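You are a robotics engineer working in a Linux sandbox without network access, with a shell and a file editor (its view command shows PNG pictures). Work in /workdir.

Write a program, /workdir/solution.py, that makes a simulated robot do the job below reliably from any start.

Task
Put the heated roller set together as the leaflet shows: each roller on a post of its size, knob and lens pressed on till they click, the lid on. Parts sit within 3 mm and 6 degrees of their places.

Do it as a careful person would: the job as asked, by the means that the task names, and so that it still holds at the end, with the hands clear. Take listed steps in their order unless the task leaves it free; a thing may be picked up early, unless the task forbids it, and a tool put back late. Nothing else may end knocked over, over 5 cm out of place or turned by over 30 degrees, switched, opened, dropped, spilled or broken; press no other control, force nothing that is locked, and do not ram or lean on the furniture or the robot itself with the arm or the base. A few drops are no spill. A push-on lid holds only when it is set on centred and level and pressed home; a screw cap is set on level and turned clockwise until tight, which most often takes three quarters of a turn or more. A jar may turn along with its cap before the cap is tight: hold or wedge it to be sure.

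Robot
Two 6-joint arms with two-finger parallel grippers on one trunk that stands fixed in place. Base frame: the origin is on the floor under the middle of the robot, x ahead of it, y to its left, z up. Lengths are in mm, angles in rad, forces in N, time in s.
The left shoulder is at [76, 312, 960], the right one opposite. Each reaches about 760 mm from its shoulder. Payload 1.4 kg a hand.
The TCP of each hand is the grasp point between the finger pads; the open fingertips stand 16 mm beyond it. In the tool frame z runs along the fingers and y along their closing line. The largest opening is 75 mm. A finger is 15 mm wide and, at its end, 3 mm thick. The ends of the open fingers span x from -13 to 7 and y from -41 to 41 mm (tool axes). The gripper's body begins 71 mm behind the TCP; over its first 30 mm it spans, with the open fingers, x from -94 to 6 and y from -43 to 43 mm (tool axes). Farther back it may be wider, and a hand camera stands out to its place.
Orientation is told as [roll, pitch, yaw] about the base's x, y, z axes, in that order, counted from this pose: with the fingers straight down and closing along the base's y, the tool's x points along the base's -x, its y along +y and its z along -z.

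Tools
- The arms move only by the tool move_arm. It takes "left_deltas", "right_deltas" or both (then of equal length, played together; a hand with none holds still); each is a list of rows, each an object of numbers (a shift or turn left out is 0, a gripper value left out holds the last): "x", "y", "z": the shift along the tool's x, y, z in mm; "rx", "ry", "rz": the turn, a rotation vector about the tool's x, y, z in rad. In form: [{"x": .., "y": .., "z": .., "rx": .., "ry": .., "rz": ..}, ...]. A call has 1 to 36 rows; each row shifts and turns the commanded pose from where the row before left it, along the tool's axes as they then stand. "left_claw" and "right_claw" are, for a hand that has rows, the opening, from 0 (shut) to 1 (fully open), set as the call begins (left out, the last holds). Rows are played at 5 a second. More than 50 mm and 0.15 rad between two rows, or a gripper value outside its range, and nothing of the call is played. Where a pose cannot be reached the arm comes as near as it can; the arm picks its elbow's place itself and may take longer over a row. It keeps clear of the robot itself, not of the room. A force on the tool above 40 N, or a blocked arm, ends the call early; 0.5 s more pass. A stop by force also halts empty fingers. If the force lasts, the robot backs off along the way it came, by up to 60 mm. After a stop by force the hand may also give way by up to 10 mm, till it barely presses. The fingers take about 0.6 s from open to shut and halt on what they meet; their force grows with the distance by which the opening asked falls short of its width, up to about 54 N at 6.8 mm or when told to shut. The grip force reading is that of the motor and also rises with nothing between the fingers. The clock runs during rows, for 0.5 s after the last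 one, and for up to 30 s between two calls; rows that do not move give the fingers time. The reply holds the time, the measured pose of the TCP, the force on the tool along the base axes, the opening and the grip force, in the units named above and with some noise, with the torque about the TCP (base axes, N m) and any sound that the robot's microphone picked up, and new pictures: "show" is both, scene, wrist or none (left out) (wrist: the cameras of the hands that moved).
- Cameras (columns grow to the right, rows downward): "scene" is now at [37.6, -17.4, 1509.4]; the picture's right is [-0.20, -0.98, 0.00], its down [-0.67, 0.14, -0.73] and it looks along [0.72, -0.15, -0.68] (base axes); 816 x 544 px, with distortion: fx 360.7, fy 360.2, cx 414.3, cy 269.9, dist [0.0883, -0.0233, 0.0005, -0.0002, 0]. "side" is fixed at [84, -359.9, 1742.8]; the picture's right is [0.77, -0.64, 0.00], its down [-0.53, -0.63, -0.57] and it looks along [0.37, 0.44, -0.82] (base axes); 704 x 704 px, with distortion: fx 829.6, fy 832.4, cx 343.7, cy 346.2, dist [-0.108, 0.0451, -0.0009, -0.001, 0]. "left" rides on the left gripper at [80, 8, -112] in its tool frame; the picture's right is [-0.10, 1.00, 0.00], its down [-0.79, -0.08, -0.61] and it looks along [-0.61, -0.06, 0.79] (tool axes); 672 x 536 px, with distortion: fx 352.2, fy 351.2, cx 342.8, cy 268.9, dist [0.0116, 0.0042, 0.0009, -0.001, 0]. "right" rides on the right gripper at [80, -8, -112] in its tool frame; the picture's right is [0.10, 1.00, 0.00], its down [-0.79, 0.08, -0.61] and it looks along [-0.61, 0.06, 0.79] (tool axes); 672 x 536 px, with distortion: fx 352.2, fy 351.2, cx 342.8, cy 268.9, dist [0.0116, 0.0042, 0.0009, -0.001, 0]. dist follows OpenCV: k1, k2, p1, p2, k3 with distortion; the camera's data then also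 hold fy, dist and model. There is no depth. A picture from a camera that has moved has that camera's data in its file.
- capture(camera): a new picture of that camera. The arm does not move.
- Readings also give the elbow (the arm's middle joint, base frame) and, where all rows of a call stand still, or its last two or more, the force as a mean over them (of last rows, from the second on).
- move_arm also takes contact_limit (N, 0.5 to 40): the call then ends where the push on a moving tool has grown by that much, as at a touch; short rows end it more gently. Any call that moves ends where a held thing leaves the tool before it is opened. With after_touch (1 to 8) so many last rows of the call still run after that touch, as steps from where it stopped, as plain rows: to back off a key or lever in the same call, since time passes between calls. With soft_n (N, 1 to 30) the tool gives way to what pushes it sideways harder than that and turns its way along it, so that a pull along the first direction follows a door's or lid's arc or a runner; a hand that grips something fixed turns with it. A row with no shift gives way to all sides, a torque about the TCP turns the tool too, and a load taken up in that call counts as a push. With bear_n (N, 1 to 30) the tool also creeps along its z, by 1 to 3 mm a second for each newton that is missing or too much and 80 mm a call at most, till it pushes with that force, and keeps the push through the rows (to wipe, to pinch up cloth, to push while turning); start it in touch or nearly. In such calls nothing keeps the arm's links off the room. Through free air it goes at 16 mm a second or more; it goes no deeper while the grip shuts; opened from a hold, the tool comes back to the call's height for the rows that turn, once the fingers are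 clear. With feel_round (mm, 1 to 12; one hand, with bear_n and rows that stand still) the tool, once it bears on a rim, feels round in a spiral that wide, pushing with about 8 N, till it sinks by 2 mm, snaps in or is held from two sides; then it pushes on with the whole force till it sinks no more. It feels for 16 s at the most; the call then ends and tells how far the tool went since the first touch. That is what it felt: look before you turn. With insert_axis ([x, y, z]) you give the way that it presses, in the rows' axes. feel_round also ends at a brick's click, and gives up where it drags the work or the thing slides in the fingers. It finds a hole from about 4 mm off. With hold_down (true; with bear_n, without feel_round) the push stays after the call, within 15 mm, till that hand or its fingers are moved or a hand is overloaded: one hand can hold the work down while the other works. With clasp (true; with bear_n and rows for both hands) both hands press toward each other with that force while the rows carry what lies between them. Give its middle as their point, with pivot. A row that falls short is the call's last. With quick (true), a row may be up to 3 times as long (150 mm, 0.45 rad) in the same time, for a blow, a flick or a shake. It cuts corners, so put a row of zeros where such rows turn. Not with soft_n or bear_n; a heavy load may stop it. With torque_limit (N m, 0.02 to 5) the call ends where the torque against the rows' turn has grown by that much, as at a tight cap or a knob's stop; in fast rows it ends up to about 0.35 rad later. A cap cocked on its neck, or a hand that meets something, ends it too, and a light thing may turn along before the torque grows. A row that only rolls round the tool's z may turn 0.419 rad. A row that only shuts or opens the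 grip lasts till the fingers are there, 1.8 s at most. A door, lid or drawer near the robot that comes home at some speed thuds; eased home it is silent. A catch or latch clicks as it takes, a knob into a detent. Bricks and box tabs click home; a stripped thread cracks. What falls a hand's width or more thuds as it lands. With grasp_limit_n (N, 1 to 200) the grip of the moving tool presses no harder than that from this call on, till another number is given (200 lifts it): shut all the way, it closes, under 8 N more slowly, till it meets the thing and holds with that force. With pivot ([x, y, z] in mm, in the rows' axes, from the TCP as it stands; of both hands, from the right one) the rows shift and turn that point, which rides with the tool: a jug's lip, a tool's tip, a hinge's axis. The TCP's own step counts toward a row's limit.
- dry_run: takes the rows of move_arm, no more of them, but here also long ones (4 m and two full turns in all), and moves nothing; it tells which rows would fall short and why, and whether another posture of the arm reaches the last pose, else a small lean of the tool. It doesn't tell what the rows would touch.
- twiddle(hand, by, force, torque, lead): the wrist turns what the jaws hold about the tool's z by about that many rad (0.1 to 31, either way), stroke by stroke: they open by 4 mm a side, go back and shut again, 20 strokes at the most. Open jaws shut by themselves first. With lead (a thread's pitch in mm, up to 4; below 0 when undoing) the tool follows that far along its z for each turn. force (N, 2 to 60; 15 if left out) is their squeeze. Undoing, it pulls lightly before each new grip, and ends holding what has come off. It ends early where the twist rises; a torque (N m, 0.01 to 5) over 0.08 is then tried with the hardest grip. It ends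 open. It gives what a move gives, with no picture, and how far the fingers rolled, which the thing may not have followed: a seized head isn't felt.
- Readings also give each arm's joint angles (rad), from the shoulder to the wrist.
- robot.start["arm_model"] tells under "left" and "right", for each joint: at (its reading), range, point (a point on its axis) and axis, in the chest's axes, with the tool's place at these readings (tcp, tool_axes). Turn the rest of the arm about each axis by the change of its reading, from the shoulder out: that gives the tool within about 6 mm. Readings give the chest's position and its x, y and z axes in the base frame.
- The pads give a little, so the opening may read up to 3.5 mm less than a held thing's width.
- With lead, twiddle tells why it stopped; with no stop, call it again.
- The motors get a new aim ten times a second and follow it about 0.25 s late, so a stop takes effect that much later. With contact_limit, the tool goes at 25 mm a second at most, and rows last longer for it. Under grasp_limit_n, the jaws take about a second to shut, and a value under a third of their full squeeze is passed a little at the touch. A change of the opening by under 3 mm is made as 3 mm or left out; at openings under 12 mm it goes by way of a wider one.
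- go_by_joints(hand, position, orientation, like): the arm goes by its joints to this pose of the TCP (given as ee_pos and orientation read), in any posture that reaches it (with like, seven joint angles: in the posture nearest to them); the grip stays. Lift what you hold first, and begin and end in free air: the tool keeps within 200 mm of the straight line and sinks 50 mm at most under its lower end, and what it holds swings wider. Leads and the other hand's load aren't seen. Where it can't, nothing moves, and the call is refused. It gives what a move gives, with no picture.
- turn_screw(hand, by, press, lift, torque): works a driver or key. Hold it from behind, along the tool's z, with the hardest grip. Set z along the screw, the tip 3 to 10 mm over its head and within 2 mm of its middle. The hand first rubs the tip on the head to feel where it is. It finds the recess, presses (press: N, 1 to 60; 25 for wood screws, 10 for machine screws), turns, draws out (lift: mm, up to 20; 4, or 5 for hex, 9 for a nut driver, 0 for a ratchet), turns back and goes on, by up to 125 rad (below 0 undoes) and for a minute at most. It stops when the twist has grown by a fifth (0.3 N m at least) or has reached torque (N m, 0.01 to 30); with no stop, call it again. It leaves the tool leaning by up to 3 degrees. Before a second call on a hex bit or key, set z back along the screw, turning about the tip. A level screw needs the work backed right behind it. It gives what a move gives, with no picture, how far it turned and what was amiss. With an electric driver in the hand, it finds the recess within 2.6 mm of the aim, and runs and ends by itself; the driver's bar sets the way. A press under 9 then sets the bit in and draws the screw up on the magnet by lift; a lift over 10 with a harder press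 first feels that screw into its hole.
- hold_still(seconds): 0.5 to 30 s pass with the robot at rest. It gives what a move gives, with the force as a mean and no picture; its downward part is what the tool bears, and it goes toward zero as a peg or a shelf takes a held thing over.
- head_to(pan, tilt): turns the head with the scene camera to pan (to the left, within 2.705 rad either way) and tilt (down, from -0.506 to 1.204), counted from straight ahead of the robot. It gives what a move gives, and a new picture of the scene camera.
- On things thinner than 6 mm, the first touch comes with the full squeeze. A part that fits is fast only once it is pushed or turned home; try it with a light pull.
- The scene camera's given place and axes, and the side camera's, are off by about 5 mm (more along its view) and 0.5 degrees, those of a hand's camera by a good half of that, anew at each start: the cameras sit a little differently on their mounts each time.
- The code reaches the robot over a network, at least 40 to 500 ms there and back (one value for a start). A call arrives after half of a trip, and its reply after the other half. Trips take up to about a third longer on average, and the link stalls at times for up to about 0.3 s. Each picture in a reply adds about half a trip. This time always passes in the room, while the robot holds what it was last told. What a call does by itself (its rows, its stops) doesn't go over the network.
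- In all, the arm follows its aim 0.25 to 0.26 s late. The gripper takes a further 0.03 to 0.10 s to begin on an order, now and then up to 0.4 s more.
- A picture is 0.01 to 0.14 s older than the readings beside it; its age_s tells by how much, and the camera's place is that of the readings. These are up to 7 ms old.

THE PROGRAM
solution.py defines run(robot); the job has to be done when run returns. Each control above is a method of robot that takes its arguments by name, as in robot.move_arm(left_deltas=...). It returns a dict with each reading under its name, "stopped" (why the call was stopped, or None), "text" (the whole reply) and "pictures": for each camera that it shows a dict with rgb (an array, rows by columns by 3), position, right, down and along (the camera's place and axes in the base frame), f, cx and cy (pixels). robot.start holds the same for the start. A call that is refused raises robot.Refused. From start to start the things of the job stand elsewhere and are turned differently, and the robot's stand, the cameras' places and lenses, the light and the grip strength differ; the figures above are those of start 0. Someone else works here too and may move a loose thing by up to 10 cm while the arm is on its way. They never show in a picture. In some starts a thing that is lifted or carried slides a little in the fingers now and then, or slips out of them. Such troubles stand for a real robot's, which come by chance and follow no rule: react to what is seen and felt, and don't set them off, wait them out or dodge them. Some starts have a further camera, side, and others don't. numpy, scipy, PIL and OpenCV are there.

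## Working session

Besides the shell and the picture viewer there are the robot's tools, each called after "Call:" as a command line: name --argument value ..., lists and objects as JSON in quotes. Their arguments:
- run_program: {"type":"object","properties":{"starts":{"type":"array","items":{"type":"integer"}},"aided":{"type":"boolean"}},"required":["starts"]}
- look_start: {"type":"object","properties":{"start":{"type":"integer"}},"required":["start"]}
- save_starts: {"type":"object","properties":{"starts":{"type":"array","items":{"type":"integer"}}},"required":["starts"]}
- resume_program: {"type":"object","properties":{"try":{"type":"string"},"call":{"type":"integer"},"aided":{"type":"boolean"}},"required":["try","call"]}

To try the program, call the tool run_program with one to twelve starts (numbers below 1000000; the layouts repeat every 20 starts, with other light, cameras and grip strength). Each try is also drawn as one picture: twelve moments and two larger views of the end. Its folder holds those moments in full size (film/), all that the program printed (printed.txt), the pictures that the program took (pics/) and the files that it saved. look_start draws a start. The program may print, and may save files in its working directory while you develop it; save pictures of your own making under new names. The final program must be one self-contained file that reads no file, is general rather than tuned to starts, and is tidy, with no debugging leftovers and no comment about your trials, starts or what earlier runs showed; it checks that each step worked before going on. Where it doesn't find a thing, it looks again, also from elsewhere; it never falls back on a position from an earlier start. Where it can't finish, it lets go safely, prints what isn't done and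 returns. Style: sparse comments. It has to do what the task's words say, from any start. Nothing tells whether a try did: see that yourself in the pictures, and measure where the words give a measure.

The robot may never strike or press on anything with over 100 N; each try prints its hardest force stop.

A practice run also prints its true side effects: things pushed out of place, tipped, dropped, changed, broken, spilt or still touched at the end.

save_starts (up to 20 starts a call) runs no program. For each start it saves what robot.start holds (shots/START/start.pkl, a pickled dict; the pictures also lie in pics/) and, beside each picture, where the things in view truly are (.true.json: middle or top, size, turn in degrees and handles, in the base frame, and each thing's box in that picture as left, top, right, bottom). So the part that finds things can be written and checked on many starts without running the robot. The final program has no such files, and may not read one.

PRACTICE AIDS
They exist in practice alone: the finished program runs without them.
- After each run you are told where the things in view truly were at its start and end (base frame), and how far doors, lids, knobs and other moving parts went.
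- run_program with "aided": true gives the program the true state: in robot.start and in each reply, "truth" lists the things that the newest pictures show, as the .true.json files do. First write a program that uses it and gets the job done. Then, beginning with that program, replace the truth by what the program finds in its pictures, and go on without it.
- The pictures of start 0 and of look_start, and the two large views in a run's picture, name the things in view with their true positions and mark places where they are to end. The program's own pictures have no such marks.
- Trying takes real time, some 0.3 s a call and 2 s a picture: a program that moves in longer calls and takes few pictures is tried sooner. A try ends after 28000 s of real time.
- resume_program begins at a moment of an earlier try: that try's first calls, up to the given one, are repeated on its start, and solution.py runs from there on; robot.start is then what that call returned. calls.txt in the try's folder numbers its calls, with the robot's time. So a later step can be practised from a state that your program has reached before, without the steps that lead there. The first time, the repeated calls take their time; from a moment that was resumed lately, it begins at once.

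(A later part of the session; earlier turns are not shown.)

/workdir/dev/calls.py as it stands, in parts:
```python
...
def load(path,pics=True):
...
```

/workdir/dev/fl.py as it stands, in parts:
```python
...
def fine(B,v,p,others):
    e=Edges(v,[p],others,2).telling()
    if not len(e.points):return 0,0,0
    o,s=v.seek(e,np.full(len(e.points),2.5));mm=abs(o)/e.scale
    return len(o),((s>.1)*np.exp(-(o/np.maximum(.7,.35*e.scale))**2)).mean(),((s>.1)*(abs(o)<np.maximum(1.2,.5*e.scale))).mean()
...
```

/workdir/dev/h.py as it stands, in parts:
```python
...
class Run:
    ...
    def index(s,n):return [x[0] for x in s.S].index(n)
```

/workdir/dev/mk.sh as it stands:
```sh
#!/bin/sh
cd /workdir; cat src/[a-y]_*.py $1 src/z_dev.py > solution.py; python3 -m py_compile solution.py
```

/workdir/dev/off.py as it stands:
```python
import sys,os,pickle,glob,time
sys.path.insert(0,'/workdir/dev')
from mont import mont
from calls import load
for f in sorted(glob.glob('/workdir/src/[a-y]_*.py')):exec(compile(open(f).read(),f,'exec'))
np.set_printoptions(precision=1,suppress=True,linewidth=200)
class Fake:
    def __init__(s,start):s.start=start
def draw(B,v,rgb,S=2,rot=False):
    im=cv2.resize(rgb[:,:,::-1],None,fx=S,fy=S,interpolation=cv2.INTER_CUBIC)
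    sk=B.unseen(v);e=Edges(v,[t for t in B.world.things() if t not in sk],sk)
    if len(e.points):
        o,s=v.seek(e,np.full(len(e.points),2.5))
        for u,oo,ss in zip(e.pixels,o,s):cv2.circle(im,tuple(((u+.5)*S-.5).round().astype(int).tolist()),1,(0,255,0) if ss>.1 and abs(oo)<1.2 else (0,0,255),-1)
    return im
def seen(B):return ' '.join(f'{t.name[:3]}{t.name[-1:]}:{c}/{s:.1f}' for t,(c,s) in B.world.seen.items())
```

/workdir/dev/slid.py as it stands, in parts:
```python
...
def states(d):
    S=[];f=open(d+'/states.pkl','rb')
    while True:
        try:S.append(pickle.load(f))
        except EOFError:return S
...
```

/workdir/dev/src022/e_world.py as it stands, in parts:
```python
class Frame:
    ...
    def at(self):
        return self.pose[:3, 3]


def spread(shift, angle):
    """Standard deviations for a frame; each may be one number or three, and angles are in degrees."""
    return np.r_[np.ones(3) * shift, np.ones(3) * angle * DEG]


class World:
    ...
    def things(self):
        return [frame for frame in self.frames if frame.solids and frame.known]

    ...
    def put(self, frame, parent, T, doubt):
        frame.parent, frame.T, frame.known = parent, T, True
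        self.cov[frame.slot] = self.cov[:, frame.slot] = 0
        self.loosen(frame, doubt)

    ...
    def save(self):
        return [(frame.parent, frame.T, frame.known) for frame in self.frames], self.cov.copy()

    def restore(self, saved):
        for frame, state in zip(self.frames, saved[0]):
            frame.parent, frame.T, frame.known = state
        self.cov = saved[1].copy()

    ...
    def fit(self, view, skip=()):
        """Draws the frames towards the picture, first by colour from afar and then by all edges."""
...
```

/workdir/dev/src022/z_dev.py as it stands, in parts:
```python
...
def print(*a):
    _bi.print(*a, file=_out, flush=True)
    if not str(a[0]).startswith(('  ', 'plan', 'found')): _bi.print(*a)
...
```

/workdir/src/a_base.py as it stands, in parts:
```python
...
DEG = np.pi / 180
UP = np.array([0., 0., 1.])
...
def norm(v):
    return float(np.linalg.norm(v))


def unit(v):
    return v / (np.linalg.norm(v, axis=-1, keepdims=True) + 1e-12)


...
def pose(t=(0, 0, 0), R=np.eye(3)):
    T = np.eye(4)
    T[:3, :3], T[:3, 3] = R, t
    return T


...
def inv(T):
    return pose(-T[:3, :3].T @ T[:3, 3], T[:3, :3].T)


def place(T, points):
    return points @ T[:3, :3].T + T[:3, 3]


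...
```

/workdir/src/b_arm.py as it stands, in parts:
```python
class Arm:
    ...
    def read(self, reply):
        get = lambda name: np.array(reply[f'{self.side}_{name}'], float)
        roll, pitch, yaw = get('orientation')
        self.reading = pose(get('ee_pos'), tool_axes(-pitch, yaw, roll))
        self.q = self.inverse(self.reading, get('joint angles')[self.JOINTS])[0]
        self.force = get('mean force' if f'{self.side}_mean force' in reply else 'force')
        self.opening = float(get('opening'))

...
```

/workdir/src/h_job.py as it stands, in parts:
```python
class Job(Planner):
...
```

```bash
cd /workdir; cat src/a_base.py src/b_arm.py src/z_dev.py dev/drop.py dev/ed.py
```

```text
"""Puts the heated roller set together in the leaflet's order. Lengths in mm, angles in rad."""
import itertools
import re

import cv2
import numpy as np
from scipy.spatial import ConvexHull
from scipy.spatial.transform import Rotation

DEG = np.pi / 180
UP = np.array([0., 0., 1.])


class Trouble(Exception):
    """A step didn't work."""


def vec(*values):
    return np.array(values, float)


def norm(v):
    return float(np.linalg.norm(v))


def unit(v):
    return v / (np.linalg.norm(v, axis=-1, keepdims=True) + 1e-12)


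def ramp(x, zero, one):
    return np.clip((x - zero) / (one - zero), 0, 1)


def turn(rotvec):
    return cv2.Rodrigues(np.asarray(rotvec, float))[0]


def rotvec(R):
    return Rotation.from_matrix(R).as_rotvec()


def pose(t=(0, 0, 0), R=np.eye(3)):
    T = np.eye(4)
    T[:3, :3], T[:3, 3] = R, t
    return T


def numbers(T):
    return np.r_[T[:3, 3], rotvec(T[:3, :3])]


def upright(t, yaw=0.):
    return pose(t, turn(UP * yaw))


def inv(T):
    return pose(-T[:3, :3].T @ T[:3, 3], T[:3, :3].T)


def place(T, points):
    return points @ T[:3, :3].T + T[:3, 3]


def shifted(T, d):
    return pose(T[:3, 3] + d, T[:3, :3])


def between(A, B, s):
    w = rotvec(A[:3, :3].T @ B[:3, :3])
    return pose(A[:3, 3] + s * (B[:3, 3] - A[:3, 3]), A[:3, :3] @ turn(s * w))


def apart(A, B):
    return norm(A[:3, 3] - B[:3, 3]), norm(rotvec(A[:3, :3].T @ B[:3, :3]))


def adjoint(T):
    """Carries a small shift and turn from the frame T into the frame that T is given in."""
    A = np.zeros((6, 6))
    A[:3, :3] = A[3:, 3:] = T[:3, :3]
    A[:3, 3:] = np.cross(T[:3, 3], T[:3, :3].T).T
    return A


def heading(T):
    return np.arctan2(-T[0, 1], T[1, 1])


def lies(T):
    return T[2, 2] < .5


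def half_turn(angle):
    """The angle, brought within a quarter turn of zero by half turns."""
    return (angle + np.pi / 2) % np.pi - np.pi / 2


def tool_axes(lean, azimuth, roll=0.):
    """Fingers down, then leaning away from the robot towards the azimuth."""
    return Rotation.from_euler('xyz', [roll, -lean, azimuth]).as_matrix() @ np.diag([-1., 1, -1])


class Arm:
    """Moves one arm in terms of its readings, and makes up for the friction in its joints."""
    JOINTS = [0, 1, 3, 4, 5, 6]
    STRAIGHTEST = .4
    STIFFNESS = vec(80, 80, 80, 15, 10, 10)
    GRAIN = vec(1, 1, 1.5, 2, 2, 3) * 1e-3
    # How far each joint trails its command while it runs down and up.
    TRAIL = np.array([[-4, -26, -18, -12, -10, -8], [4, 27, 4, 14, 11, 8]]) * 1e-3

    def __init__(self, robot, side):
        self.robot, self.side = robot, side
        start = robot.start
        model = start['arm_model'][side]
        chest = pose(start['chest position'], np.array(start['chest axes']).T)
        self.zero = np.array(model['at'])[self.JOINTS]
        self.range = np.array(model['range'])[self.JOINTS]
        self.range[2, 0] = self.STRAIGHTEST
        self.pivots = place(chest, np.array(model['point'])[self.JOINTS])
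        self.axes = unit(np.array(model['axis'])[self.JOINTS] @ chest[:3, :3].T)
        self.rest = chest @ pose(model['tcp'], Rotation.from_matrix(np.array(model['tool_axes']).T).as_matrix())
        self.trail = self.TRAIL.copy()
        self.snapped = False
        self.read(start)
        self.command = self.reading

    def forward(self, q):
        T, points, axes = np.eye(4), [], []
        for point, axis, angle in zip(self.pivots, self.axes, q - self.zero):
            points.append(place(T, point))
            axes.append(T[:3, :3] @ axis)
            R = turn(axis * angle)
            T = T @ pose(point - R @ point, R)
        T = T @ self.rest
        return T, np.vstack([np.cross(axes, T[:3, 3] - points).T, np.transpose(axes)])

    def inverse(self, goal, q):
        """Joint angles for a pose, and by how much they miss it."""
        scale = vec(1, 1, 1, 200, 200, 200)
        for _ in range(25):
            T, J = self.forward(q)
            miss = scale * np.r_[goal[:3, 3] - T[:3, 3], rotvec(goal[:3, :3] @ T[:3, :3].T)]
            if norm(miss) < .02:
                break
            J = J * scale[:, None]
            for _ in range(2):  # the second time without the joints that are at their ends
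                step = np.linalg.solve(J.T @ J + 30 * np.eye(6), J.T @ miss)
                J *= np.where(step < 0, q > self.range[:, 0], q < self.range[:, 1])
            q = np.clip(q + step * min(1, .4 / abs(step).max()), *self.range.T)
        return q, norm(miss)

    def bend(self, goal):
        """How far the elbow is bent at a pose; zero if that is out of reach or a joint is near its end."""
        q, miss = self.inverse(goal, vec(0, .7, 1.2, .5, 1.57, 0))
        room = np.minimum(q - self.range[:, 0], self.range[:, 1] - q)
        return q[2] * (miss < .5 and q[2] > .6 and room.min() > .1)

    def bearing(self, point):
        return np.arctan2(*(point - self.pivots[1])[1::-1])

    def read(self, reply):
        get = lambda name: np.array(reply[f'{self.side}_{name}'], float)
        roll, pitch, yaw = get('orientation')
        self.reading = pose(get('ee_pos'), tool_axes(-pitch, yaw, roll))
        self.q = self.inverse(self.reading, get('joint angles')[self.JOINTS])[0]
        self.force = get('mean force' if f'{self.side}_mean force' in reply else 'force')
        self.opening = float(get('opening'))

    def play(self, commands, rest=0, **options):
        rows = []
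        for goal in commands:
            first = self.command
            far, angle = apart(first, goal)
            count = int(max(far / 45, angle / .14)) + 1
            for k in range(count):
                T = between(first, goal, (k + 1) / count)
                step = inv(self.command) @ T
                rows.append(dict(zip(('x', 'y', 'z', 'rx', 'ry', 'rz'), [*step[:3, 3], *rotvec(step[:3, :3])])))
                self.command = T
        rows += [{'x': 0.}] * rest
        while True:
            reply = self.robot.move_arm(**{self.side + '_deltas': rows[:36]}, **options)
            rows = rows[36:]
            self.read(reply)
            for sound in re.findall('snap|click|pop', str(reply.get('heard'))):
                self.snapped = sound != 'pop'
            if reply['stopped'] or 'out of reach' in reply['text']:
                self.command, rows = self.reading, []
            if not rows:
                return reply

    def lead(self):
        return self.inverse(self.command, self.q)[0] - self.q

    def move(self, *goals, step=22., learn=True, **options):
        """Straight from goal to goal. Each joint's command leads it by its trail."""
        first, path = self.reading, []
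        for goal in goals:
            far, angle = apart(first, goal)
            count = int(max(far / step, angle * 300 / step)) + 1
            path += [between(first, goal, (k + 1) / count) for k in range(count)]
            first = goal
        q = turning = self.q
        lead, way, commands = self.lead(), np.zeros(6), []
        for T in path:
            q = self.inverse(T, q)[0]
            going = abs(q - turning) > self.GRAIN
            way = np.where(going, np.sign(q - turning), way)
            turning = np.where(going, q, turning)
            lead = np.where(way > 0, self.trail[1], np.where(way < 0, self.trail[0], lead))
            commands.append(self.forward(q + lead)[0])
        if self.play(commands, 2, **options)['stopped'] or learn and apart(self.reading, goal)[0] > 45:
            raise Trouble(f'the {self.side} arm was held up')
        if learn:
            self.learn(way, q)

    def learn(self, way, wanted):
        """What a joint fell short by adds to its trail, and partly to the opposite one, as a load would."""
        self.trail += (wanted - self.q) * abs(way) * (.5 + .2 * np.outer((-1, 1), way))
        usual = self.TRAIL[1] - self.TRAIL[0]
        width = np.clip(self.trail[1] - self.trail[0], .6 * usual, 1.5 * usual)
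        self.trail = np.clip(self.trail.mean(0), -.06, .06) + np.outer((-.5, .5), width)

    def nudge(self, point, shift, twist=None):
        """Shifts a point that rides with the tool by a little: up or down with the shoulder, sideways with
        the wrist, whose short levers make the finest steps. A twist is about the vertical."""
        before, J = self.q, self.forward(self.q)[1]
        J = np.vstack([J[:3] + np.cross(J[3:].T, point - self.reading[:3, 3]).T, 100 * J[5]])
        rows, joints = [0, 1], [3, 4]
        for row, joint, wanted in ((2, 1, shift[2]), (3, 5, twist is not None)):
            if wanted:
                rows, joints = rows + [row], joints + [joint]
        J, target, change = J[np.ix_(rows, joints)], np.r_[shift, 100 * (twist or 0)][rows], np.zeros(6)
        change[joints] = np.linalg.solve(J.T @ J + 300 * np.eye(len(rows)), J.T @ target)
        way = np.sign(change) * (abs(change) > .0015)
        lead = np.where(way > 0, self.trail[1], np.where(way < 0, self.trail[0], self.lead()))
        self.play([self.forward(before + change * abs(way) + lead)[0]], 2)
        self.learn(way, before + change)

    def push(self, force):
        """Sets the commands so far beyond where the arm stands that it pushes with this force."""
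        lead = force @ self.forward(self.q)[1][:3] / 1000 / self.STIFFNESS
        goal = self.forward(self.q + lead + self.trail.mean(0))[0]
        count = int(apart(self.command, goal)[0] / 8) + 1
        self.play([between(self.command, goal, (k + 1) / count) for k in range(count)], 2)

    def relax(self):
        self.push(np.zeros(3))

    def claw(self, opening):
        return {self.side + '_claw': float(np.clip(opening / 75, 0, 1))}

    def grip(self, opening):
        self.play([], 6, **self.claw(opening))






import pickle as _pk, time as _tm, traceback as _tb, builtins as _bi
_out = open('log.txt', 'w')
def print(*a):
    _bi.print(*a, file=_out, flush=True)
    if not str(a[0]).startswith(('  ', 'plan', 'found')): _bi.print(*a)
class _Log:
    def __init__(s, robot):
        s._r = robot; s.start = robot.start; s.Refused = robot.Refused; s.calls = []; s.truth = {}
        s._f = open('calls.pkl', 'wb'); s._put(('start', {}, robot.start))
    def _put(s, x):
        r = dict(x[2]); pics = {}
        for k, p in r.get('pictures', {}).items():
            pics[k] = dict(p, rgb=cv2.imencode('.png', p['rgb'])[1])
        r['pictures'] = pics; _pk.dump((x[0], x[1], r), s._f); s._f.flush()
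    def __getattr__(s, n):
        def f(**k):
            r = getattr(s._r, n)(**k); s.calls.append(n); s._put((n, k, r)); s.last = r
            if r.get('stopped'): print('   #%d STOPPED' % len(s.calls), r['stopped'][:150])
            if r.get('heard'): print('   #%d heard' % len(s.calls), r['heard'])
            return r
        return f
_run = run
def run(robot):
    np.set_printoptions(precision=1, suppress=True, linewidth=200)
    t = _tm.time(); r = _Log(robot)
    try: _run(r)
    except Exception: print(_tb.format_exc())
    print('calls', len(r.calls), 'clock', r.last['clock'], 'real', round(_tm.time() - t), 'cpu', round(_tm.process_time()))


def dev_look(B,H,v,reply):
    n=len(B.robot.calls);rgb=reply['pictures'][H.side if H else 'scene']['rgb']
    im=np.ascontiguousarray(rgb[:,:,::-1]);im=cv2.resize(im,None,fx=1.5,fy=1.5,interpolation=cv2.INTER_CUBIC)
    sk=B.unseen(v);e=Edges(v,[t for t in B.world.things() if t not in sk],sk)
    if len(e.points):
        o,s=v.seek(e,np.full(len(e.points),2.5))
        for u,oo,ss in zip(e.pixels,o,s):cv2.circle(im,tuple(((u+.5)*1.5-.5).round().astype(int).tolist()),1,(0,255,0) if ss>.1 and abs(oo)<1.2 else (0,0,255),-1)
    cv2.imwrite('o%03d.jpg'%n,im)
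    F=B.world.frames
    with open('states.pkl','ab') as f:_pk.dump((n,H.side if H else 'scene',[(fr.name,fr.known,fr.pose,F.index(fr.parent) if fr.parent else -1,fr.T,fr.base) for fr in F],B.world.cov.astype('f4'),[h.load and F.index(h.load) for h in B.hands]),f)
    tr='';T=reply.get('truth') or []
    he=[t for t in T if 'heater' in t['name']]
    if he:B.robot.truth['h']=he[0]
    he=B.robot.truth.get('h')
    for h in B.hands:
        c=[t for t in T if h.load and h.load.name.split()[-1]==t['name'].split()[-1]]
        if c and he:
            p=place(inv(B.heater.pose)@h.load.pose,UP*h.load.height/2);p=place(upright(vec(*he['centre'][:2],748),half_turn((he['yaw']+90)*DEG)),p)
            t=min(c,key=lambda t:norm(p-t['centre']));tr=f" | err {p-t['centre']} tilt {t['tilt']}/{np.arccos(min(1,h.load.pose[2,2]))/DEG:.1f}"
    print('    look #%d'%n,H.side[0] if H else 's',numbers(inv(H.reading)@H.tool.pose)*np.r_[1,1,1,57,57,57],H.tool.T[:3,3],' '.join(f'{t.name[:3]}:{c}/{s:.1f}' for t,(c,s) in B.world.seen.items() if t.name)+tr)


_travel, _DROPPED, _finish = Mover.travel, set(), Job.finish
DROP = range(10)
def _dropping(self, hand, goal, **options):
    part = hand.load
    if part and part not in _DROPPED and self.parts.index(part) in DROP:
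        _DROPPED.add(part)
        g = np.random.default_rng(int(abs(self.robot.start['left_ee_pos'][0]) * 10) + self.parts.index(part))
        h = g.uniform(20, 70); a = g.uniform(0, 2 * np.pi); t = g.uniform(10, 35) * DEG * (1 if part.round else .2)
        self.rise(hand, h)
        c = part.at + UP * part.height / 2
        hand.move(pose(c, turn(vec(np.cos(a), np.sin(a), 0) * t)) @ pose(-c) @ hand.reading)
        print('DROP', part.name, round(h), round(a / DEG), round(t / DEG))
        try: hand.grip(part.wide)
        finally:
            print('  landed', [(x['centre'], x['tilt'], x['yaw']) for x in self.robot.last.get('truth', []) if part.name.split()[-1] == x['name'].split()[-1] and x['name'][:3] in (part.name[:3], 'hea', 'lam', 'rol')])
    return _travel(self, hand, goal, **options)
Mover.travel = _dropping
def _going_on(self, part):
    try: _finish(self, part)
    except Trouble as t:
        print('GAVE UP', t)
        self.free_hands()
Job.finish = _going_on
def sub(f,a,b,cnt=1):
    f='/workdir/src/'+f;s=open(f).read();assert s.count(a)>=1,(f,a);open(f,'w').write(s.replace(a,b,cnt))
def cut(f,a,b,new):
    f='/workdir/src/'+f;s=open(f).read();i=s.index(a);j=s.index(b,i) if b else len(s);open(f,'w').write(s[:i]+new+s[j:])
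```

```bash
cd /workdir; cat src/d_view.py src/e_world.py; cat dev/p6.py dev/fl.py
```

```text
HUES = {  # hue, half its width, and the saturations between which it comes to count
    'purple': (260, 28, .2, .3), 'pink': (338, 17, .2, .3), 'teal': (177, 16, .3, .42), 'yellow': (43, 9, .47, .6),
    'red': (2, 16, .55, .7), 'violet': (262, 55, .07, .13)}
LIGHTER = {'dark': -1, 'hollow': -1, 'bright': 1}
TELLING, FAINT = [*HUES, 'tint', 'dark', 'black'], ['any', 'bright', 'hollow']


def member(rgb, colour):
    """How much each white-balanced pixel is of this colour, from 0 to 1."""
    hsv = cv2.cvtColor(np.ascontiguousarray(rgb, np.float32).reshape(1, -1, 3), cv2.COLOR_RGB2HSV)
    hue, sat, value = hsv[0].T.reshape(3, *rgb.shape[:-1])
    if colour == 'tint':
        return ramp(rgb @ np.float32([.35, -1, .65]) / (rgb.mean(-1) + .03), -.2, .2)
    if colour == 'dark':
        return ramp(np.log(value + .02), -.4, -1.5)
    if colour == 'white':
        return ramp(sat, .27, .15) * ramp(value, .3, .45)
    if colour == 'black':
        return ramp(value, .42, .3) * ramp(sat, .3, .2)
    middle, width, pale, full = HUES[colour]
    off = abs((hue - middle + 180) % 360 - 180)
    return ramp(off, width * 1.25, width * .75) * ramp(sat, pale, full) * ramp(value, .06, .12)


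def camera_pose(picture):
    U, _, V = np.linalg.svd(np.array([picture['right'], picture['down'], picture['along']], float).T)
    return pose(picture['position'], U @ V)


class View:
    """A picture, with the frame of the camera that took it."""

    def __init__(self, picture, camera):
        self.camera = camera
        self.focal = vec(picture['f'], picture.get('fy', picture['f']))
        self.centre = vec(picture['cx'], picture['cy'])
        self.dist = vec(*picture.get('dist', [0] * 5))
        rgb = picture['rgb']
        self.size = vec(*rgb.shape[1::-1])
        small = cv2.resize(rgb, None, fx=.25, fy=.25, interpolation=cv2.INTER_AREA).reshape(-1, 3) + np.float32(1)
        low, high = small.min(1), small.max(1)
        grey = (low > .62 * high) & (high < 250)
        white = np.median(small[grey & (low >= np.percentile(low[grey], 88))], 0)
        camera.casts.append(white / white[1])
        white = np.median(camera.casts, 0) * max(white[1], 150)
        self.image = cv2.GaussianBlur((rgb / white).astype(np.float32), (0, 0), .7)
        self.maps = {}

    def project(self, points):
        local = place(inv(self.camera.pose), points)
        x, y = np.moveaxis(local[..., :2] / np.maximum(local[..., 2:], 1), -1, 0)
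        r = np.minimum(x * x + y * y, 2)
        k1, k2, p1, p2, k3 = self.dist
        gain = 1 + r * (k1 + r * (k2 + r * k3))
        bent = [x * gain + 2 * p1 * x * y + p2 * (r + 2 * x * x), y * gain + 2 * p2 * x * y + p1 * (r + 2 * y * y)]
        return np.stack(bent, -1) * self.focal + self.centre

    def rays(self, pixels):
        flat = ((pixels - self.centre) / self.focal).reshape(-1, 1, 2)
        flat = cv2.undistortPoints(flat, np.eye(3), self.dist)[:, 0]
        return np.c_[flat, np.ones(len(flat))] @ self.camera.pose[:3, :3].T

    def shows(self, pixels, border=5):
        return ((pixels > border) & (pixels < self.size - border - 1)).all(-1)

    def share(self, colour):
        if colour not in self.maps:
            self.maps[colour] = member(self.image, colour).astype(np.float32)
        return self.maps[colour]

    def blobs(self, colour, least=6):
        """The rays to the patches of a colour, the largest first."""
        mask = cv2.morphologyEx(np.uint8(self.share(colour) > .5), cv2.MORPH_OPEN, np.ones((2, 2)))
        _, _, stats, middles = cv2.connectedComponentsWithStats(mask)
        order = [k for k in 1 + np.argsort(-stats[1:, 4]) if stats[k, 4] >= least][:12]
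        return self.rays(middles[order] - .5) if order else np.zeros((0, 3))

    def sample(self, image, pixels):
        return cv2.remap(image, pixels.astype(np.float32), None, cv2.INTER_LINEAR)

    def likeness(self, edges, moves, depth):
        """For each move of the edges: how far their colours then lie inside them and not outside."""
        points = np.einsum('mij,nj->mni', moves[:, :3, :3], edges.points) + moves[:, None, :3, 3]
        pixels = self.project(points)
        across = edges.normals * np.maximum(depth * edges.scale, 1.3)[:, None]
        total = np.zeros(len(moves))
        for colour in set(edges.colours):
            these, share = edges.colours == colour, self.share(colour)
            inside = self.sample(share, pixels[:, these] - across[these])
            outside = self.sample(share, pixels[:, these] + across[these])
            total += np.maximum(inside - outside, 0).sum(1)
        return total

    def seek(self, edges, reach):
        """Searches across each edge for the step that its colour makes; gives its offset and its weight."""
        steps = np.arange(-np.ceil(reach.max()) - 3, np.ceil(reach.max()) + 3.1, .5)
        pixels = edges.pixels[:, None] + steps[:, None] * edges.normals[:, None]
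        aside = 1.2 * edges.normals[:, None, ::-1] * [1, -1]
        line = sum(self.sample(self.image, pixels + k * aside) for k in (-1, 0, 1)) / 3
        slope = np.linalg.norm(line[:, 2:] - line[:, :-2], axis=2)
        inside, outside, steps = line[:, 1:-9], line[:, 9:-1], steps[5:-5]
        depth = np.where(edges.colours == 'yellow', 3.5, 1.3) * edges.scale  # the glossy cup pales at its outline
        deeper = self.sample(self.image, pixels[:, 5:-5] - (np.maximum(depth, 2)[:, None] * edges.normals)[:, None])
        before, here, after = slope[:, 3:-5], slope[:, 4:-4], slope[:, 5:-3]
        light_in, light_out = inside.mean(2), outside.mean(2)
        contrast = here / (light_in + light_out + .15)
        score = (here >= before) * (here > after) * (contrast > .015) * contrast / (contrast + .05)
        score *= self.shows(pixels[:, 5:-5], 3) * (abs(steps) <= reach[:, None])
        lighter = (light_in - light_out) / (light_in + light_out + .01)
        for colour in set(edges.colours) - {'any'}:
            these = edges.colours == colour
            if colour in LIGHTER:
                fits = ramp(LIGHTER[colour] * lighter[these], .01, .08)
            else:
                own = np.maximum(member(inside[these], colour), .7 * member(deeper[these], colour))
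                fits = ramp(own - member(outside[these], colour), .05, .5)
            if colour == 'violet':  # in shade it is all but black
                fits = np.maximum(fits, ramp(-lighter[these], .05, .2) * ramp(light_in[these], .35, .25))
            score[these] *= fits
        best = (score * np.exp(-1.4 * (steps / reach[:, None]) ** 2)).argmax(1)
        at = np.arange(len(best)), best
        bend = np.minimum(before[at] - 2 * here[at] + after[at], -1e-6)
        return steps[best] + np.clip(.25 * (before[at] - after[at]) / bend, -.5, .5), score[at]


class Edges:
    """The points of some things' outlines that a view should show."""

    def __init__(self, view, things, others=(), spacing=4.):
        eye = view.camera.pose[:3, 3]
        poses = {thing: thing.pose for thing in (*things, *others)}
        rows, solids = [np.zeros((0, 11))], []
        for k, thing in enumerate(things):
            T = poses[thing]
            local = place(inv(T), eye)
            for solid in thing.solids:
                if solid.shows(local):
                    step = spacing * norm(solid.middle - local) / view.focal[0]
                    points, along, out = solid.outline(local, min(step, solid.radius / 3))
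                    rows.append(np.c_[place(T, points), along @ T[:3, :3].T, out @ T[:3, :3].T,
                                      np.tile([k, len(solids)], (len(points), 1))])
                    solids.append(solid)
        rows = np.vstack(rows)
        colours = np.array([solid.colour for solid in solids], 'U6')
        self.whole = np.isin(colours[rows[:, 10].astype(int)], TELLING).sum()
        depth = place(inv(view.camera.pose), rows[:, :3])[:, 2]
        rows = rows[(depth > 25) & view.shows(view.project(rows[:, :3]))]
        for thing, T in poses.items():
            local, points = place(inv(T), eye), place(inv(T), rows[:, :3])
            own = rows[:, 9] == (things.index(thing) if thing in things else -1)
            margin, hidden = np.where(own, -.3, 1.), np.zeros(len(rows), bool)
            for solid in thing.solids:
                hidden |= solid.hides(points, local, margin)
            rows = rows[~hidden]
        self.points, self.owner = rows[:, :3], rows[:, 9].astype(int)
        self.colours = colours[rows[:, 10].astype(int)]
        self.pixels = view.project(self.points)
        self.scale = view.focal[0] / np.linalg.norm(self.points - eye, axis=1)
        normals = unit(view.project(self.points + .1 * rows[:, 3:6]) - self.pixels)[:, ::-1] * [1, -1]
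        out = view.project(self.points + .1 * rows[:, 6:9]) - self.pixels
        self.normals = normals * np.sign((out * normals).sum(1))[:, None]

    def telling(self):
        these = np.isin(self.colours, TELLING)
        for name in ('points', 'owner', 'colours', 'pixels', 'scale', 'normals'):
            setattr(self, name, getattr(self, name)[these])
        return self


class Frame:
    """A pose T on a parent frame, or on a base that the robot reports; with solids it is a thing."""

    def __init__(self, world, parent=None, T=np.eye(4), doubt=0., solids=(), name=''):
        self.parent, self.T, self.solids, self.name = parent, T, solids, name
        self.base = np.eye(4)
        self.known = True
        self.casts = []
        self.slot = slice(len(world.cov), len(world.cov) + 6)
        world.frames.append(self)
        world.cov = np.pad(world.cov, (0, 6))
        world.loosen(self, doubt)

    @property
    def pose(self):
        return (self.parent.pose if self.parent else self.base) @ self.T

    @property
    def at(self):
        return self.pose[:3, 3]


def spread(shift, angle):
    """Standard deviations for a frame; each may be one number or three, and angles are in degrees."""
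    return np.r_[np.ones(3) * shift, np.ones(3) * angle * DEG]


class World:
    """Keeps all frames in one Kalman filter and fits them to the outlines in pictures."""

    def __init__(self):
        self.frames, self.cov = [], np.zeros((0, 0))
        self.seen = {}

    def things(self):
        return [frame for frame in self.frames if frame.solids and frame.known]

    def loosen(self, frame, doubt):
        self.cov[frame.slot, frame.slot] += np.eye(6) * np.square(doubt)

    def put(self, frame, parent, T, doubt):
        frame.parent, frame.T, frame.known = parent, T, True
        self.cov[frame.slot] = self.cov[:, frame.slot] = 0
        self.loosen(frame, doubt)

    def relative(self, frame, other):
        """How the filter's state moves a frame against another, in the first one's axes."""
        A = np.zeros((6, len(self.cov)))
        back = inv(frame.pose)
        for link, sign in ((frame, 1), (other, -1)):
            while link:
                A[:, link.slot] += sign * adjoint(back @ link.pose)
                link = link.parent
        return A

    def doubt(self, frame, other):
        A = self.relative(frame, other)
        return np.sqrt(np.maximum(np.diag(A @ self.cov @ A.T), 0))

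    def attach(self, frame, parent):
        F = np.eye(len(self.cov))
        F[frame.slot] = self.relative(frame, parent)
        self.cov = F @ self.cov @ F.T
        frame.parent, frame.T = parent, inv(parent.pose if parent else np.eye(4)) @ frame.pose

    def tell(self, frame, parent, T, doubt):
        """Takes in that a frame lies about at T on another."""
        error = inv(parent.pose @ T) @ frame.pose
        A = self.relative(frame, parent)
        gain = self.cov @ A.T @ np.linalg.inv(A @ self.cov @ A.T + np.diag(np.square(doubt)))
        self.step([each.T for each in self.frames], -gain @ numbers(error))
        self.cov = self.cov - gain @ A @ self.cov

    def follow(self, frame, source, A):
        """Moves a frame by A times the six numbers of another."""
        change = A @ numbers(source.T)
        frame.T = frame.T @ pose(change[:3], turn(change[3:]))
        self.cov[frame.slot] += A @ self.cov[source.slot]
        self.cov[:, frame.slot] += self.cov[:, source.slot] @ A.T

    def step(self, poses, change):
        for frame, T in zip(self.frames, poses):
            frame.T = T @ pose(change[frame.slot][:3], turn(change[frame.slot][3:]))

    def save(self):
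        return [(frame.parent, frame.T, frame.known) for frame in self.frames], self.cov.copy()

    def restore(self, saved):
        for frame, state in zip(self.frames, saved[0]):
            frame.parent, frame.T, frame.known = state
        self.cov = saved[1].copy()

    def gradients(self, view, edges, things):
        """How far each edge moves across itself, in pixels, when its thing moves in its own axes."""
        camera = view.camera.pose
        local = place(inv(camera), edges.points)
        across = edges.normals * view.focal / local[:, 2:]
        pull = np.c_[across, -(across * local[:, :2]).sum(1) / local[:, 2]] @ camera[:3, :3].T
        T = np.array([thing.pose for thing in things])[edges.owner]
        return np.hstack([np.einsum('ni,nij->nj', v, T[:, :3, :3])
                          for v in (pull, np.cross(edges.points - T[:, :3, 3], pull))])

    def fit(self, view, skip=()):
        """Draws the frames towards the picture, first by colour from afar and then by all edges."""
        things = [thing for thing in self.things() if thing not in skip]
        poses, change = [frame.T for frame in self.frames], np.zeros(len(self.cov))
        floor = np.diag(spread(.25, .2) ** 2)
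        cov = self.cov
        for limit in (22, 13, 8, 5, 3, 2):
            edges = Edges(view, things, skip, 7 if limit > 3 else 4)
            if not len(edges.points):
                break
            links = [self.relative(thing, view.camera) for thing in things]
            J = self.gradients(view, edges, things)
            prior = np.array([A @ self.cov @ A.T for A in links])[edges.owner]
            reach = np.minimum(2 + 3.5 * np.sqrt(np.einsum('ni,nij,nj->n', J, prior, J)), limit)
            if limit > 5 and reach.max() < limit * .7:
                continue
            offset, score = view.seek(edges, reach)
            score *= (score > .1) * (~np.isin(edges.colours, FAINT) | (reach < 5.5))
            A = np.vstack([links[k] for k in np.unique(edges.owner)])
            first = change
            for _ in range(4):
                H, pull = np.zeros((len(A), len(A))), np.zeros(len(A))
                for n, k in enumerate(np.unique(edges.owner)):
                    these, rows = edges.owner == k, slice(6 * n, 6 * n + 6)
                    miss = offset[these] - J[these] @ (links[k] @ (change - first))
                    weight = score[these] / (1 + (4 * miss / reach[these]) ** 2) / (reach[these] / 3) ** 2
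                    own = J[these].T @ (J[these] * weight[:, None])
                    cap = np.linalg.inv(np.eye(6) + own @ floor)
                    H[rows, rows], pull[rows] = cap @ own, cap @ (J[these].T @ (weight * miss))
                gain = self.cov @ A.T @ np.linalg.inv(np.eye(len(A)) + H @ A @ self.cov @ A.T)
                change = gain @ (pull + H @ A @ change)
            self.step(poses, change)
            cov = self.cov - gain @ H @ A @ self.cov
        self.cov = (cov + cov.T) / 2
        self.seen = self.match(view, things, skip)

    def match(self, view, things, others):
        """For each thing: how many of its telling edges are in view, and the share that is found in place."""
        edges = Edges(view, things, others).telling()
        if not len(edges.points):
            return {}
        offset, score = view.seek(edges, np.full(len(edges.points), 2.5))
        found = (score > .1) & (abs(offset) < np.maximum(1.2, .5 * edges.scale))
        return {things[k]: ((edges.owner == k).sum(), found[edges.owner == k].mean()) for k in np.unique(edges.owner)}

    def tally(self, things):
        """How many edges of these things the last picture should show, and the share of them that it did."""
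        count, share = np.reshape([self.seen.get(thing, (0, 0)) for thing in things], (-1, 2)).T
        return count.sum(), count @ share / max(count.sum(), 1)

    def missing(self):
        return [thing for thing, (count, share) in self.seen.items() if count >= 14 and share < .3]


"""which kinds of hold exist for landings"""
exec(open('p5.py').read().split("if __name__")[0].replace('''exec(open('p4.py').read().split("if __name__")[0])''','') if 0 else open('p4.py').read().split("if __name__")[0])
src=open('p5.py').read();exec(src[src.index('import builtins'):src.rindex("if __name__")])
def ok(h,p,goal,o):
    return min(h.bend(h.aim(shifted(goal,UP*z))) for z in (0,50))>0 and J.gaps(h,goal,o,p).min()>0
def kinds(p):
    T=p.pose;r={}
    r['reg']=any(np.isfinite(J.holds(h,p,T,p.wide)[:,0]).any() for h in J.hands)
    if r['reg']:return r
    depth=19-p.half[0]
    def any_(across,alongs,o,tilts=(0,15,30,45,58,-15,-30)):
        for h in J.hands:
            for f in (0,np.pi):
                for t in tilts:
                    for a in alongs:
                        R=tool_axes(t*DEG,heading(T)+across+f)
                        if ok(h,p,pose(place(T,UP*p.height*a)-R[:,2]*max(depth,2),R),o):return f'{h.side[0]}{t}'
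        return '-'
    r['tilts']=any_(0,[.5],p.wide)
    r['narrow']=any_(0,[.5],p.width+9)
    r['along']=any_(0,[.2,.8] if p.height>30 else [.5],p.width+9)
    r['end']=any_(np.pi/2,[.5],min(p.height+12,75))
    r['skew']=any_(.4,[.5],p.width+20)+any_(-.4,[.5],p.width+20)
    return r
g=np.random.default_rng(int(sys.argv[1]));ks=eval(sys.argv[3]);N=np.zeros((9,2),int);t0=time.time()
while time.time()-t0<int(sys.argv[2]):
    k=int(g.choice(ks));p,c,yaw=land(g,k);r=kinds(p);N[k]+=1,not r['reg']
    if not r['reg']:
        gaps={t.name:J.gap(place(p.pose,p.skin),[t]).min() for t in J.obstacles(p)};near=sorted(gaps,key=gaps.get)[:2]
        builtins.print(k,c[:2].round(),round((yaw+180)%360-180),[(a[:3],round(gaps[a])) for a in near],*[f'{a}:{b}' for a,b in list(r.items())[1:]],flush=True)
builtins.print(N.T)
"""end-for-end scores at logged looks: fl.py RUN part first last"""
exec(open('/workdir/dev/ly.py').read().split("if __name__")[0])
def fine(B,v,p,others):
    e=Edges(v,[p],others,2).telling()
    if not len(e.points):return 0,0,0
    o,s=v.seek(e,np.full(len(e.points),2.5));mm=abs(o)/e.scale
    return len(o),((s>.1)*np.exp(-(o/np.maximum(.7,.35*e.scale))**2)).mean(),((s>.1)*(abs(o)<np.maximum(1.2,.5*e.scale))).mean()
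if __name__=='__main__':
  for name,k,a,b in eval(sys.argv[1]):
    L=load(f'/workdir/runs/{name}/calls.pkl',False);S=states(name);B=Job(Fake(L[0][2]));W=B.world;print(name,k)
    for n in [s[0] for s in S if a<=s[0]<=b]:
        v,rgb=at(name,n,L,S,B);p=B.parts[k]
        if not p.known:continue
        others=[t for t in W.things() if t is not p];sv=W.save();T=p.T;out=[]
        sight=place(inv(p.pose),v.camera.at)-UP*p.height/2
        for flip in (np.eye(4),pose(UP*p.height,np.diag([1,-1,-1]))):
            W.put(p,p.parent,T@flip,spread(2,3));W.fit(v,others);out.append(fine(B,v,p,others));W.restore(sv)
        t=[x for x in L[n][2]['truth'] if p.name in x['name']]
        print(n,'held' if p.parent not in (B.table,B.heater) else '    ','up %.1f'%p.pose[2,2],'true tilt',t and t[0]['tilt'],'dist %d along %.2f'%(norm(sight),unit(sight)[2]),*['%d/%.2f/%.2f'%o for o in out],' gain %.2f'%(out[1][1]-out[0][1]))
```

```bash
cd /workdir; cat dev/p4.py dev/p5.py; dev/mk.sh; cd dev; (python3 p6.py 11 150 "[0,1,2,3,4,5,6]" > /tmp/p6a.txt &) ; python3 p6.py 12 150 "[7,8]" > /tmp/p6b.txt; sleep 3; cat /tmp/p6a.txt /tmp/p6b.txt
```

```text
"""coverage of the planner for lying parts"""
from off import *
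dev_look=lambda *a:None
J=Job(Fake(pickle.load(open('/workdir/shots/0/start.pkl','rb'))));W=J.world
for h in J.hands:h.drift()
W.put(J.table,None,pose(UP*748),0);W.put(J.heater,J.table,pose((638,160,0)),0)
XY=[(503,257),(503,187),(503,119),(503,55),(503,-45),(503,-103),(503,-197),(563,-200),(553,-140),(661,-110)]
for p,xy in zip(J.parts,XY):W.put(p,J.table,pose((*xy,0)),0)
J.footprints=np.vstack([place(t.pose,t.solids[0].corners) for t in J.obstacles()])[:,:2]
def setup(k):
    order=range(10)
    for i,p in enumerate(J.parts):
        W.put(p,J.heater,pose(p.seat),0) if i<k else W.put(p,J.table,pose((*XY[order[i]],0)),0)
    return J.parts[k],vec(*XY[order[k]],0)
def chain(p):
    out=[]
    for _ in range(6):
        try:l,a,b,h,spot=J.plan(p)
        except Trouble:
            why=[np.isfinite(J.holds(h,p,p.pose,p.wide)[:,0]).sum() for h in J.hands]
            return out+['FAIL',why]
        out.append(f'{h.side[0]}{l/DEG:.0f}')
        if spot is None:return out
        W.put(p,J.table,inv(J.table.pose)@spot,0)
    return out+['LOOP']
if __name__=='__main__':
    import builtins;print=lambda *a:None
    g=np.random.default_rng(int(sys.argv[1]))
    for n in range(int(sys.argv[2])):
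        k=int(g.integers(6));p,o=setup(k)
        while 1:
            yaw=g.uniform(-180,180);c=o+turn(UP*yaw*DEG)@(g.uniform(10,40),0,0)+np.r_[g.normal(0,15,2),0]
            W.put(p,J.table,upright(c,yaw*DEG)@p.on_side,0)
            if c[0]>440 and J.gap(place(p.pose,p.skin),J.obstacles(p)).min()>0:break
        gap=J.gap(place(p.pose,p.skin),J.obstacles(p)).min()
        t=time.time();builtins.print(k,c[:2].round(),round(yaw),'gap',round(gap),chain(p),round(time.time()-t),flush=True)
"""coverage of the planner for realistic landings: p5.py seed n kinds"""
exec(open('p4.py').read().split("if __name__")[0])
import builtins;print=lambda *a:None
AZ=[-4,-13,-22,-28,-38,-42,-48,13,-10]
def land(g,k):
    p,o=setup(k)
    while 1:
        az=AZ[k]+g.normal(0,8);mode=g.random()
        if k<7 and mode<.65:
            yaw=az+180+g.normal(0,12);c=o+turn(UP*yaw*DEG)@(g.uniform(5,45),g.normal(0,12),0)
        else:
            yaw=g.uniform(-180,180);s=g.uniform(0,1)**2*(mode>.65);c=o+s*(vec(*place(J.heater.pose,p.seat)[:2],0)-o)+np.r_[g.normal(0,25,2),0]-turn(UP*az*DEG)@(15,0,0)
        W.put(p,J.table,upright(c,yaw*DEG)@p.on_side,0)
        if c[0]>425 and J.gap(place(p.pose,p.skin),J.obstacles(p)).min()>0:return p,c,yaw
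if __name__=='__main__':
    g=np.random.default_rng(int(sys.argv[1]));ks=eval(sys.argv[3])
    for n in range(int(sys.argv[2])):
        k=int(g.choice(ks));p,c,yaw=land(g,k)
        gaps={t.name:J.gap(place(p.pose,p.skin),[t]).min() for t in J.obstacles(p)}
        near=sorted(gaps,key=gaps.get)[:2]
        t=time.time();builtins.print(k,c[:2].round(),round((yaw+180)%360-180),[(a,round(gaps[a])) for a in near],chain(p),round(time.time()-t),flush=True)
0 [477. 234.] -170 [('lar', 14), ('hea', 43)] tilts:- narrow:l45 along:l30 end:l0 skew:-l45
4 [561.  25.] -31 [('hea', 8), ('lid', 24)] tilts:- narrow:- along:l30 end:- skew:--
0 [511. 240.] -19 [('hea', 8), ('lar', 15)] tilts:- narrow:l45 along:l30 end:- skew:-l45
6 [ 527. -172.] 125 [('kno', 8), ('len', 10)] tilts:- narrow:r0 along:r0 end:r15 skew:-r0
1 [524. 208.] -73 [('hea', 3), ('lar', 60)] tilts:- narrow:l-30 along:l15 end:l30 skew:--
6 [ 523. -115.] -113 [('kno', 6), ('lid', 55)] tilts:- narrow:- along:r15 end:l45 skew:r0-
1 [497. 177.] -176 [('hea', 25), ('lar', 60)] tilts:l45 narrow:l0 along:l0 end:l0 skew:-l45
2 [526. 196.] -100 [('hea', 7), ('lar', 59)] tilts:- narrow:l-15 along:l0 end:l30 skew:--
0 [482. 234.] -179 [('lar', 11), ('hea', 41)] tilts:- narrow:- along:l30 end:l15 skew:-l45
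0 [482. 245.] -151 [('lar', 23), ('hea', 35)] tilts:- narrow:l0 along:l0 end:l0 skew:l0l30
7 [541. 117.] 152 [('hea', 1), ('lar', 60)] tilts:- narrow:l45 along:l45 end:- skew:l30-
8 [565. -30.] 70 [('lid', 25), ('hea', 60)] tilts:- narrow:r30 along:r30 end:l30 skew:-r45
8 [550.  23.] -5 [('hea', 15), ('lid', 53)] tilts:- narrow:l30 along:l30 end:r45 skew:l30-
7 [ 555. -109.] -24 [('kno', 11), ('lid', 40)] tilts:- narrow:l45 along:l45 end:r15 skew:-l45
7 [ 577. -145.] -101 [('kno', 5), ('lid', 19)] tilts:- narrow:- along:- end:r30 skew:--
7 [ 534. -163.] -55 [('kno', 9), ('hea', 60)] tilts:- narrow:l45 along:l45 end:r15 skew:-r45
8 [ 564. -120.] 86 [('lid', 27), ('hea', 60)] tilts:- narrow:- along:- end:r15 skew:-r45
7 [ 557. -167.] -5 [('kno', 7), ('lid', 38)] tilts:- narrow:- along:- end:r15 skew:--
7 [ 578. -113.] -63 [('kno', 17), ('lid', 18)] tilts:- narrow:- along:- end:r45 skew:l45-
7 [ 579. -218.] 102 [('lid', 20), ('kno', 60)] tilts:- narrow:- along:- end:r30 skew:-r45
8 [ 581. -101.] -143 [('lid', 9), ('hea', 60)] tilts:- narrow:r45 along:r45 end:- skew:-r45
8 [572. -44.] -83 [('lid', 19), ('hea', 60)] tilts:- narrow:- along:- end:l45 skew:--
[[ 0  0  0  0  0  0  0 31 32]
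 [ 0  0  0  0  0  0  0  7  5]]
```

```bash
cd /workdir; grep -A1 -E "^DROP (lens|knob)" runs/*/log.txt | cut -c1-170 | grep -v '^--' | head -60; cat dev/ly.py | head -30; ls runs | wc -l
```

```text
runs/022_start0/log.txt:DROP lens 38 106 25
runs/022_start0/log.txt-  landed [([533.0, -206.0, 755.0], 90, 99.0)]
runs/022_start0/log.txt:DROP knob 62 117 18
runs/022_start0/log.txt-  landed [([510.0, -158.0, 757.0], 180, 52.0)]
runs/022_start13/log.txt:DROP lens 21 311 27
runs/022_start13/log.txt-  landed [([563.0, -195.0, 758.0], 0, -180.0)]
runs/022_start3/log.txt:DROP lens 62 270 25
runs/022_start3/log.txt-  landed [([582.0, -195.0, 755.0], 92, 104.0)]
runs/022_start3/log.txt:DROP knob 41 1 27
runs/022_start3/log.txt-  landed [([556.0, -141.0, 757.0], 0, -178.0)]
runs/022_start8/log.txt:DROP lens 53 173 16
runs/022_start8/log.txt-  landed [([556.0, -218.0, 755.0], 90, 171.0)]
runs/022_start8/log.txt:DROP knob 29 178 21
runs/022_start8/log.txt-  landed [([550.0, -146.0, 757.0], 0, -179.0)]
runs/026_start1/log.txt:DROP lens 67 36 20
runs/026_start1/log.txt-  landed [([549.0, -185.0, 755.0], 90, -145.0)]
runs/026_start1/log.txt:DROP knob 53 99 16
runs/026_start1/log.txt-  landed [([509.0, -152.0, 757.0], 180, 27.0)]
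runs/026_start11/log.txt:DROP lens 70 29 32
runs/026_start11/log.txt-  landed [([594.0, -165.0, 755.0], 92, -8.0)]
runs/026_start11/log.txt:DROP knob 22 59 15
runs/026_start11/log.txt-  landed [([548.0, -140.0, 757.0], 0, -179.0)]
runs/026_start4/log.txt:DROP lens 66 327 14
runs/026_start4/log.txt-  landed [([573.0, -156.0, 755.0], 90, -161.0)]
runs/026_start4/log.txt:DROP knob 60 101 10
runs/026_start4/log.txt-  landed [([530.0, -133.0, 757.0], 0, -167.0)]
runs/026_start6/log.txt:DROP lens 66 327 14
runs/026_start6/log.txt-  landed [([565.0, -160.0, 755.0], 92, 44.0)]
runs/026_start6/log.txt:DROP knob 60 101 10
runs/026_start6/log.txt-  landed [([521.0, -143.0, 761.0], 90, 107.0)]
"""find(fallen) at logged looks: ly.py RUN part n n ..."""
exec(open('/workdir/dev/off.py').read())
def dev_look(*a):pass
def states(name):
    S=[];f=open(f'/workdir/runs/{name}/states.pkl','rb')
    while True:
        try:S.append(pickle.load(f))
        except EOFError:return S
def at(name,n,L,S,B):
    s=[s for s in S if s[0]==n][0];W=B.world.frames
    for h in B.hands:h.read(L[n][2])
    for fr,(nm,known,P,par,T,base) in zip(W,s[2]):fr.known,fr.parent,fr.T=known,W[par] if par>=0 else None,T
    B.world.cov=s[3].astype(float)
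    p=dict(L[n][2]['pictures'][s[1]]);rgb=p['rgb']=cv2.imdecode(p['rgb'],1)
    return View(p,getattr(B,s[1]).camera),rgb
if __name__=='__main__':
    name,k=sys.argv[1],int(sys.argv[2]);L=load(f'/workdir/runs/{name}/calls.pkl',False);S=states(name);B=Job(Fake(L[0][2]));ims=[]
    for n in map(int,sys.argv[3:]):
        v,rgb=at(name,n,L,S,B);p=B.parts[k];p.known=False;t=time.time();print('#',n)
        ok=B.find(p,v,True);print(n,ok,ok and (p.at,p.pose[:3,2]),round(time.time()-t,1))
        im=draw(B,v,rgb,2);ims.append(im)
    mont(ims,'/workdir/v/a.jpg',3,True,sys.argv[3:])
84
```

```bash
cd /workdir; cat > dev/fl2.py <<'E'
exec(open('/workdir/dev/fl.py').read().split("if __name__")[0])
for name in sys.argv[1:]:
    L=load(f'/workdir/runs/{name}/calls.pkl',False);S=states(name);B=Job(Fake(L[0][2]));W=B.world;print(name)
    F=W.frames
    for s in S:
        n=s[0]
        for k in (7,8):
            p=B.parts[k];st=s[2][F.index(p)]
            if not st[1] or st[3]!=F.index(B.table):continue
            if s[1]=='scene':continue
            cam=s[2][F.index(getattr(B,s[1]).camera)][2];tool=s[2][F.index(getattr(B,s[1]).tool)][2]
            if norm(tool[:3,3]-st[2][:3,3])>75 or norm(tool[:2,3]-st[2][:2,3])>18:continue
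            v,rgb=at(name,n,L,S,B)
            others=[t for t in W.things() if t is not p];sv=W.save();T=p.T;res=[]
            sight=place(inv(p.pose),v.camera.at)-UP*p.height/2
            for doubt in (spread(2,3),spread((.5,4,4),(8,0,0)) if abs(p.pose[2,2])<.5 else spread((4,4,.5),0)):
                out=[]
                for flip in (np.eye(4),pose(UP*p.height,np.diag([1,-1,-1]))):
                    W.put(p,p.parent,T@flip,doubt);W.fit(v,others);out.append(fine(B,v,p,others)[1]);W.restore(sv)
                res.append('%.2f%+.2f'%(out[0],out[1]-out[0]))
            t=[x for x in L[n][2]['truth'] if p.name in x['name']]
            print(' ',n,p.name,'up %.0f'%p.pose[2,2],'hd %d'%(np.arctan2(p.pose[1,2],p.pose[0,2])/DEG),'true',t and (t[0]['tilt'],t[0]['yaw']),'d %d al %.2f'%(norm(sight),unit(sight)[2]),*res,flush=True)
E
cd dev; (python3 fl2.py 022_start0 022_start3 022_start8 022_start13 > /tmp/a.txt 2>&1 &); python3 fl2.py 026_start1 026_start4 026_start6 026_start11 > /tmp/b.txt 2>&1; sleep 15; cat /tmp/a.txt /tmp/b.txt | cut -c1-100
```

```text
Traceback (most recent call last):
  File "/workdir/dev/fl2.py", line 1, in <module>
    exec(open('/workdir/dev/fl.py').read().split("if __name__")[0])
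    ~~~~^^^^^^^^^^^^^^^^^^^^^^^^^^^^^^^^^^^^^^^^^^^^^^^^^^^^^^^^^^^
  File "<string>", line 2
    exec(open('/workdir/dev/ly.py').read().split("
                                                 ^
SyntaxError: unterminated string literal (detected at line 2)
Traceback (most recent call last):
  File "/workdir/dev/fl2.py", line 1, in <module>
    exec(open('/workdir/dev/fl.py').read().split("if __name__")[0])
    ~~~~^^^^^^^^^^^^^^^^^^^^^^^^^^^^^^^^^^^^^^^^^^^^^^^^^^^^^^^^^^^
  File "<string>", line 2
    exec(open('/workdir/dev/ly.py').read().split("
                                                 ^
SyntaxError: unterminated string literal (detected at line 2)
```

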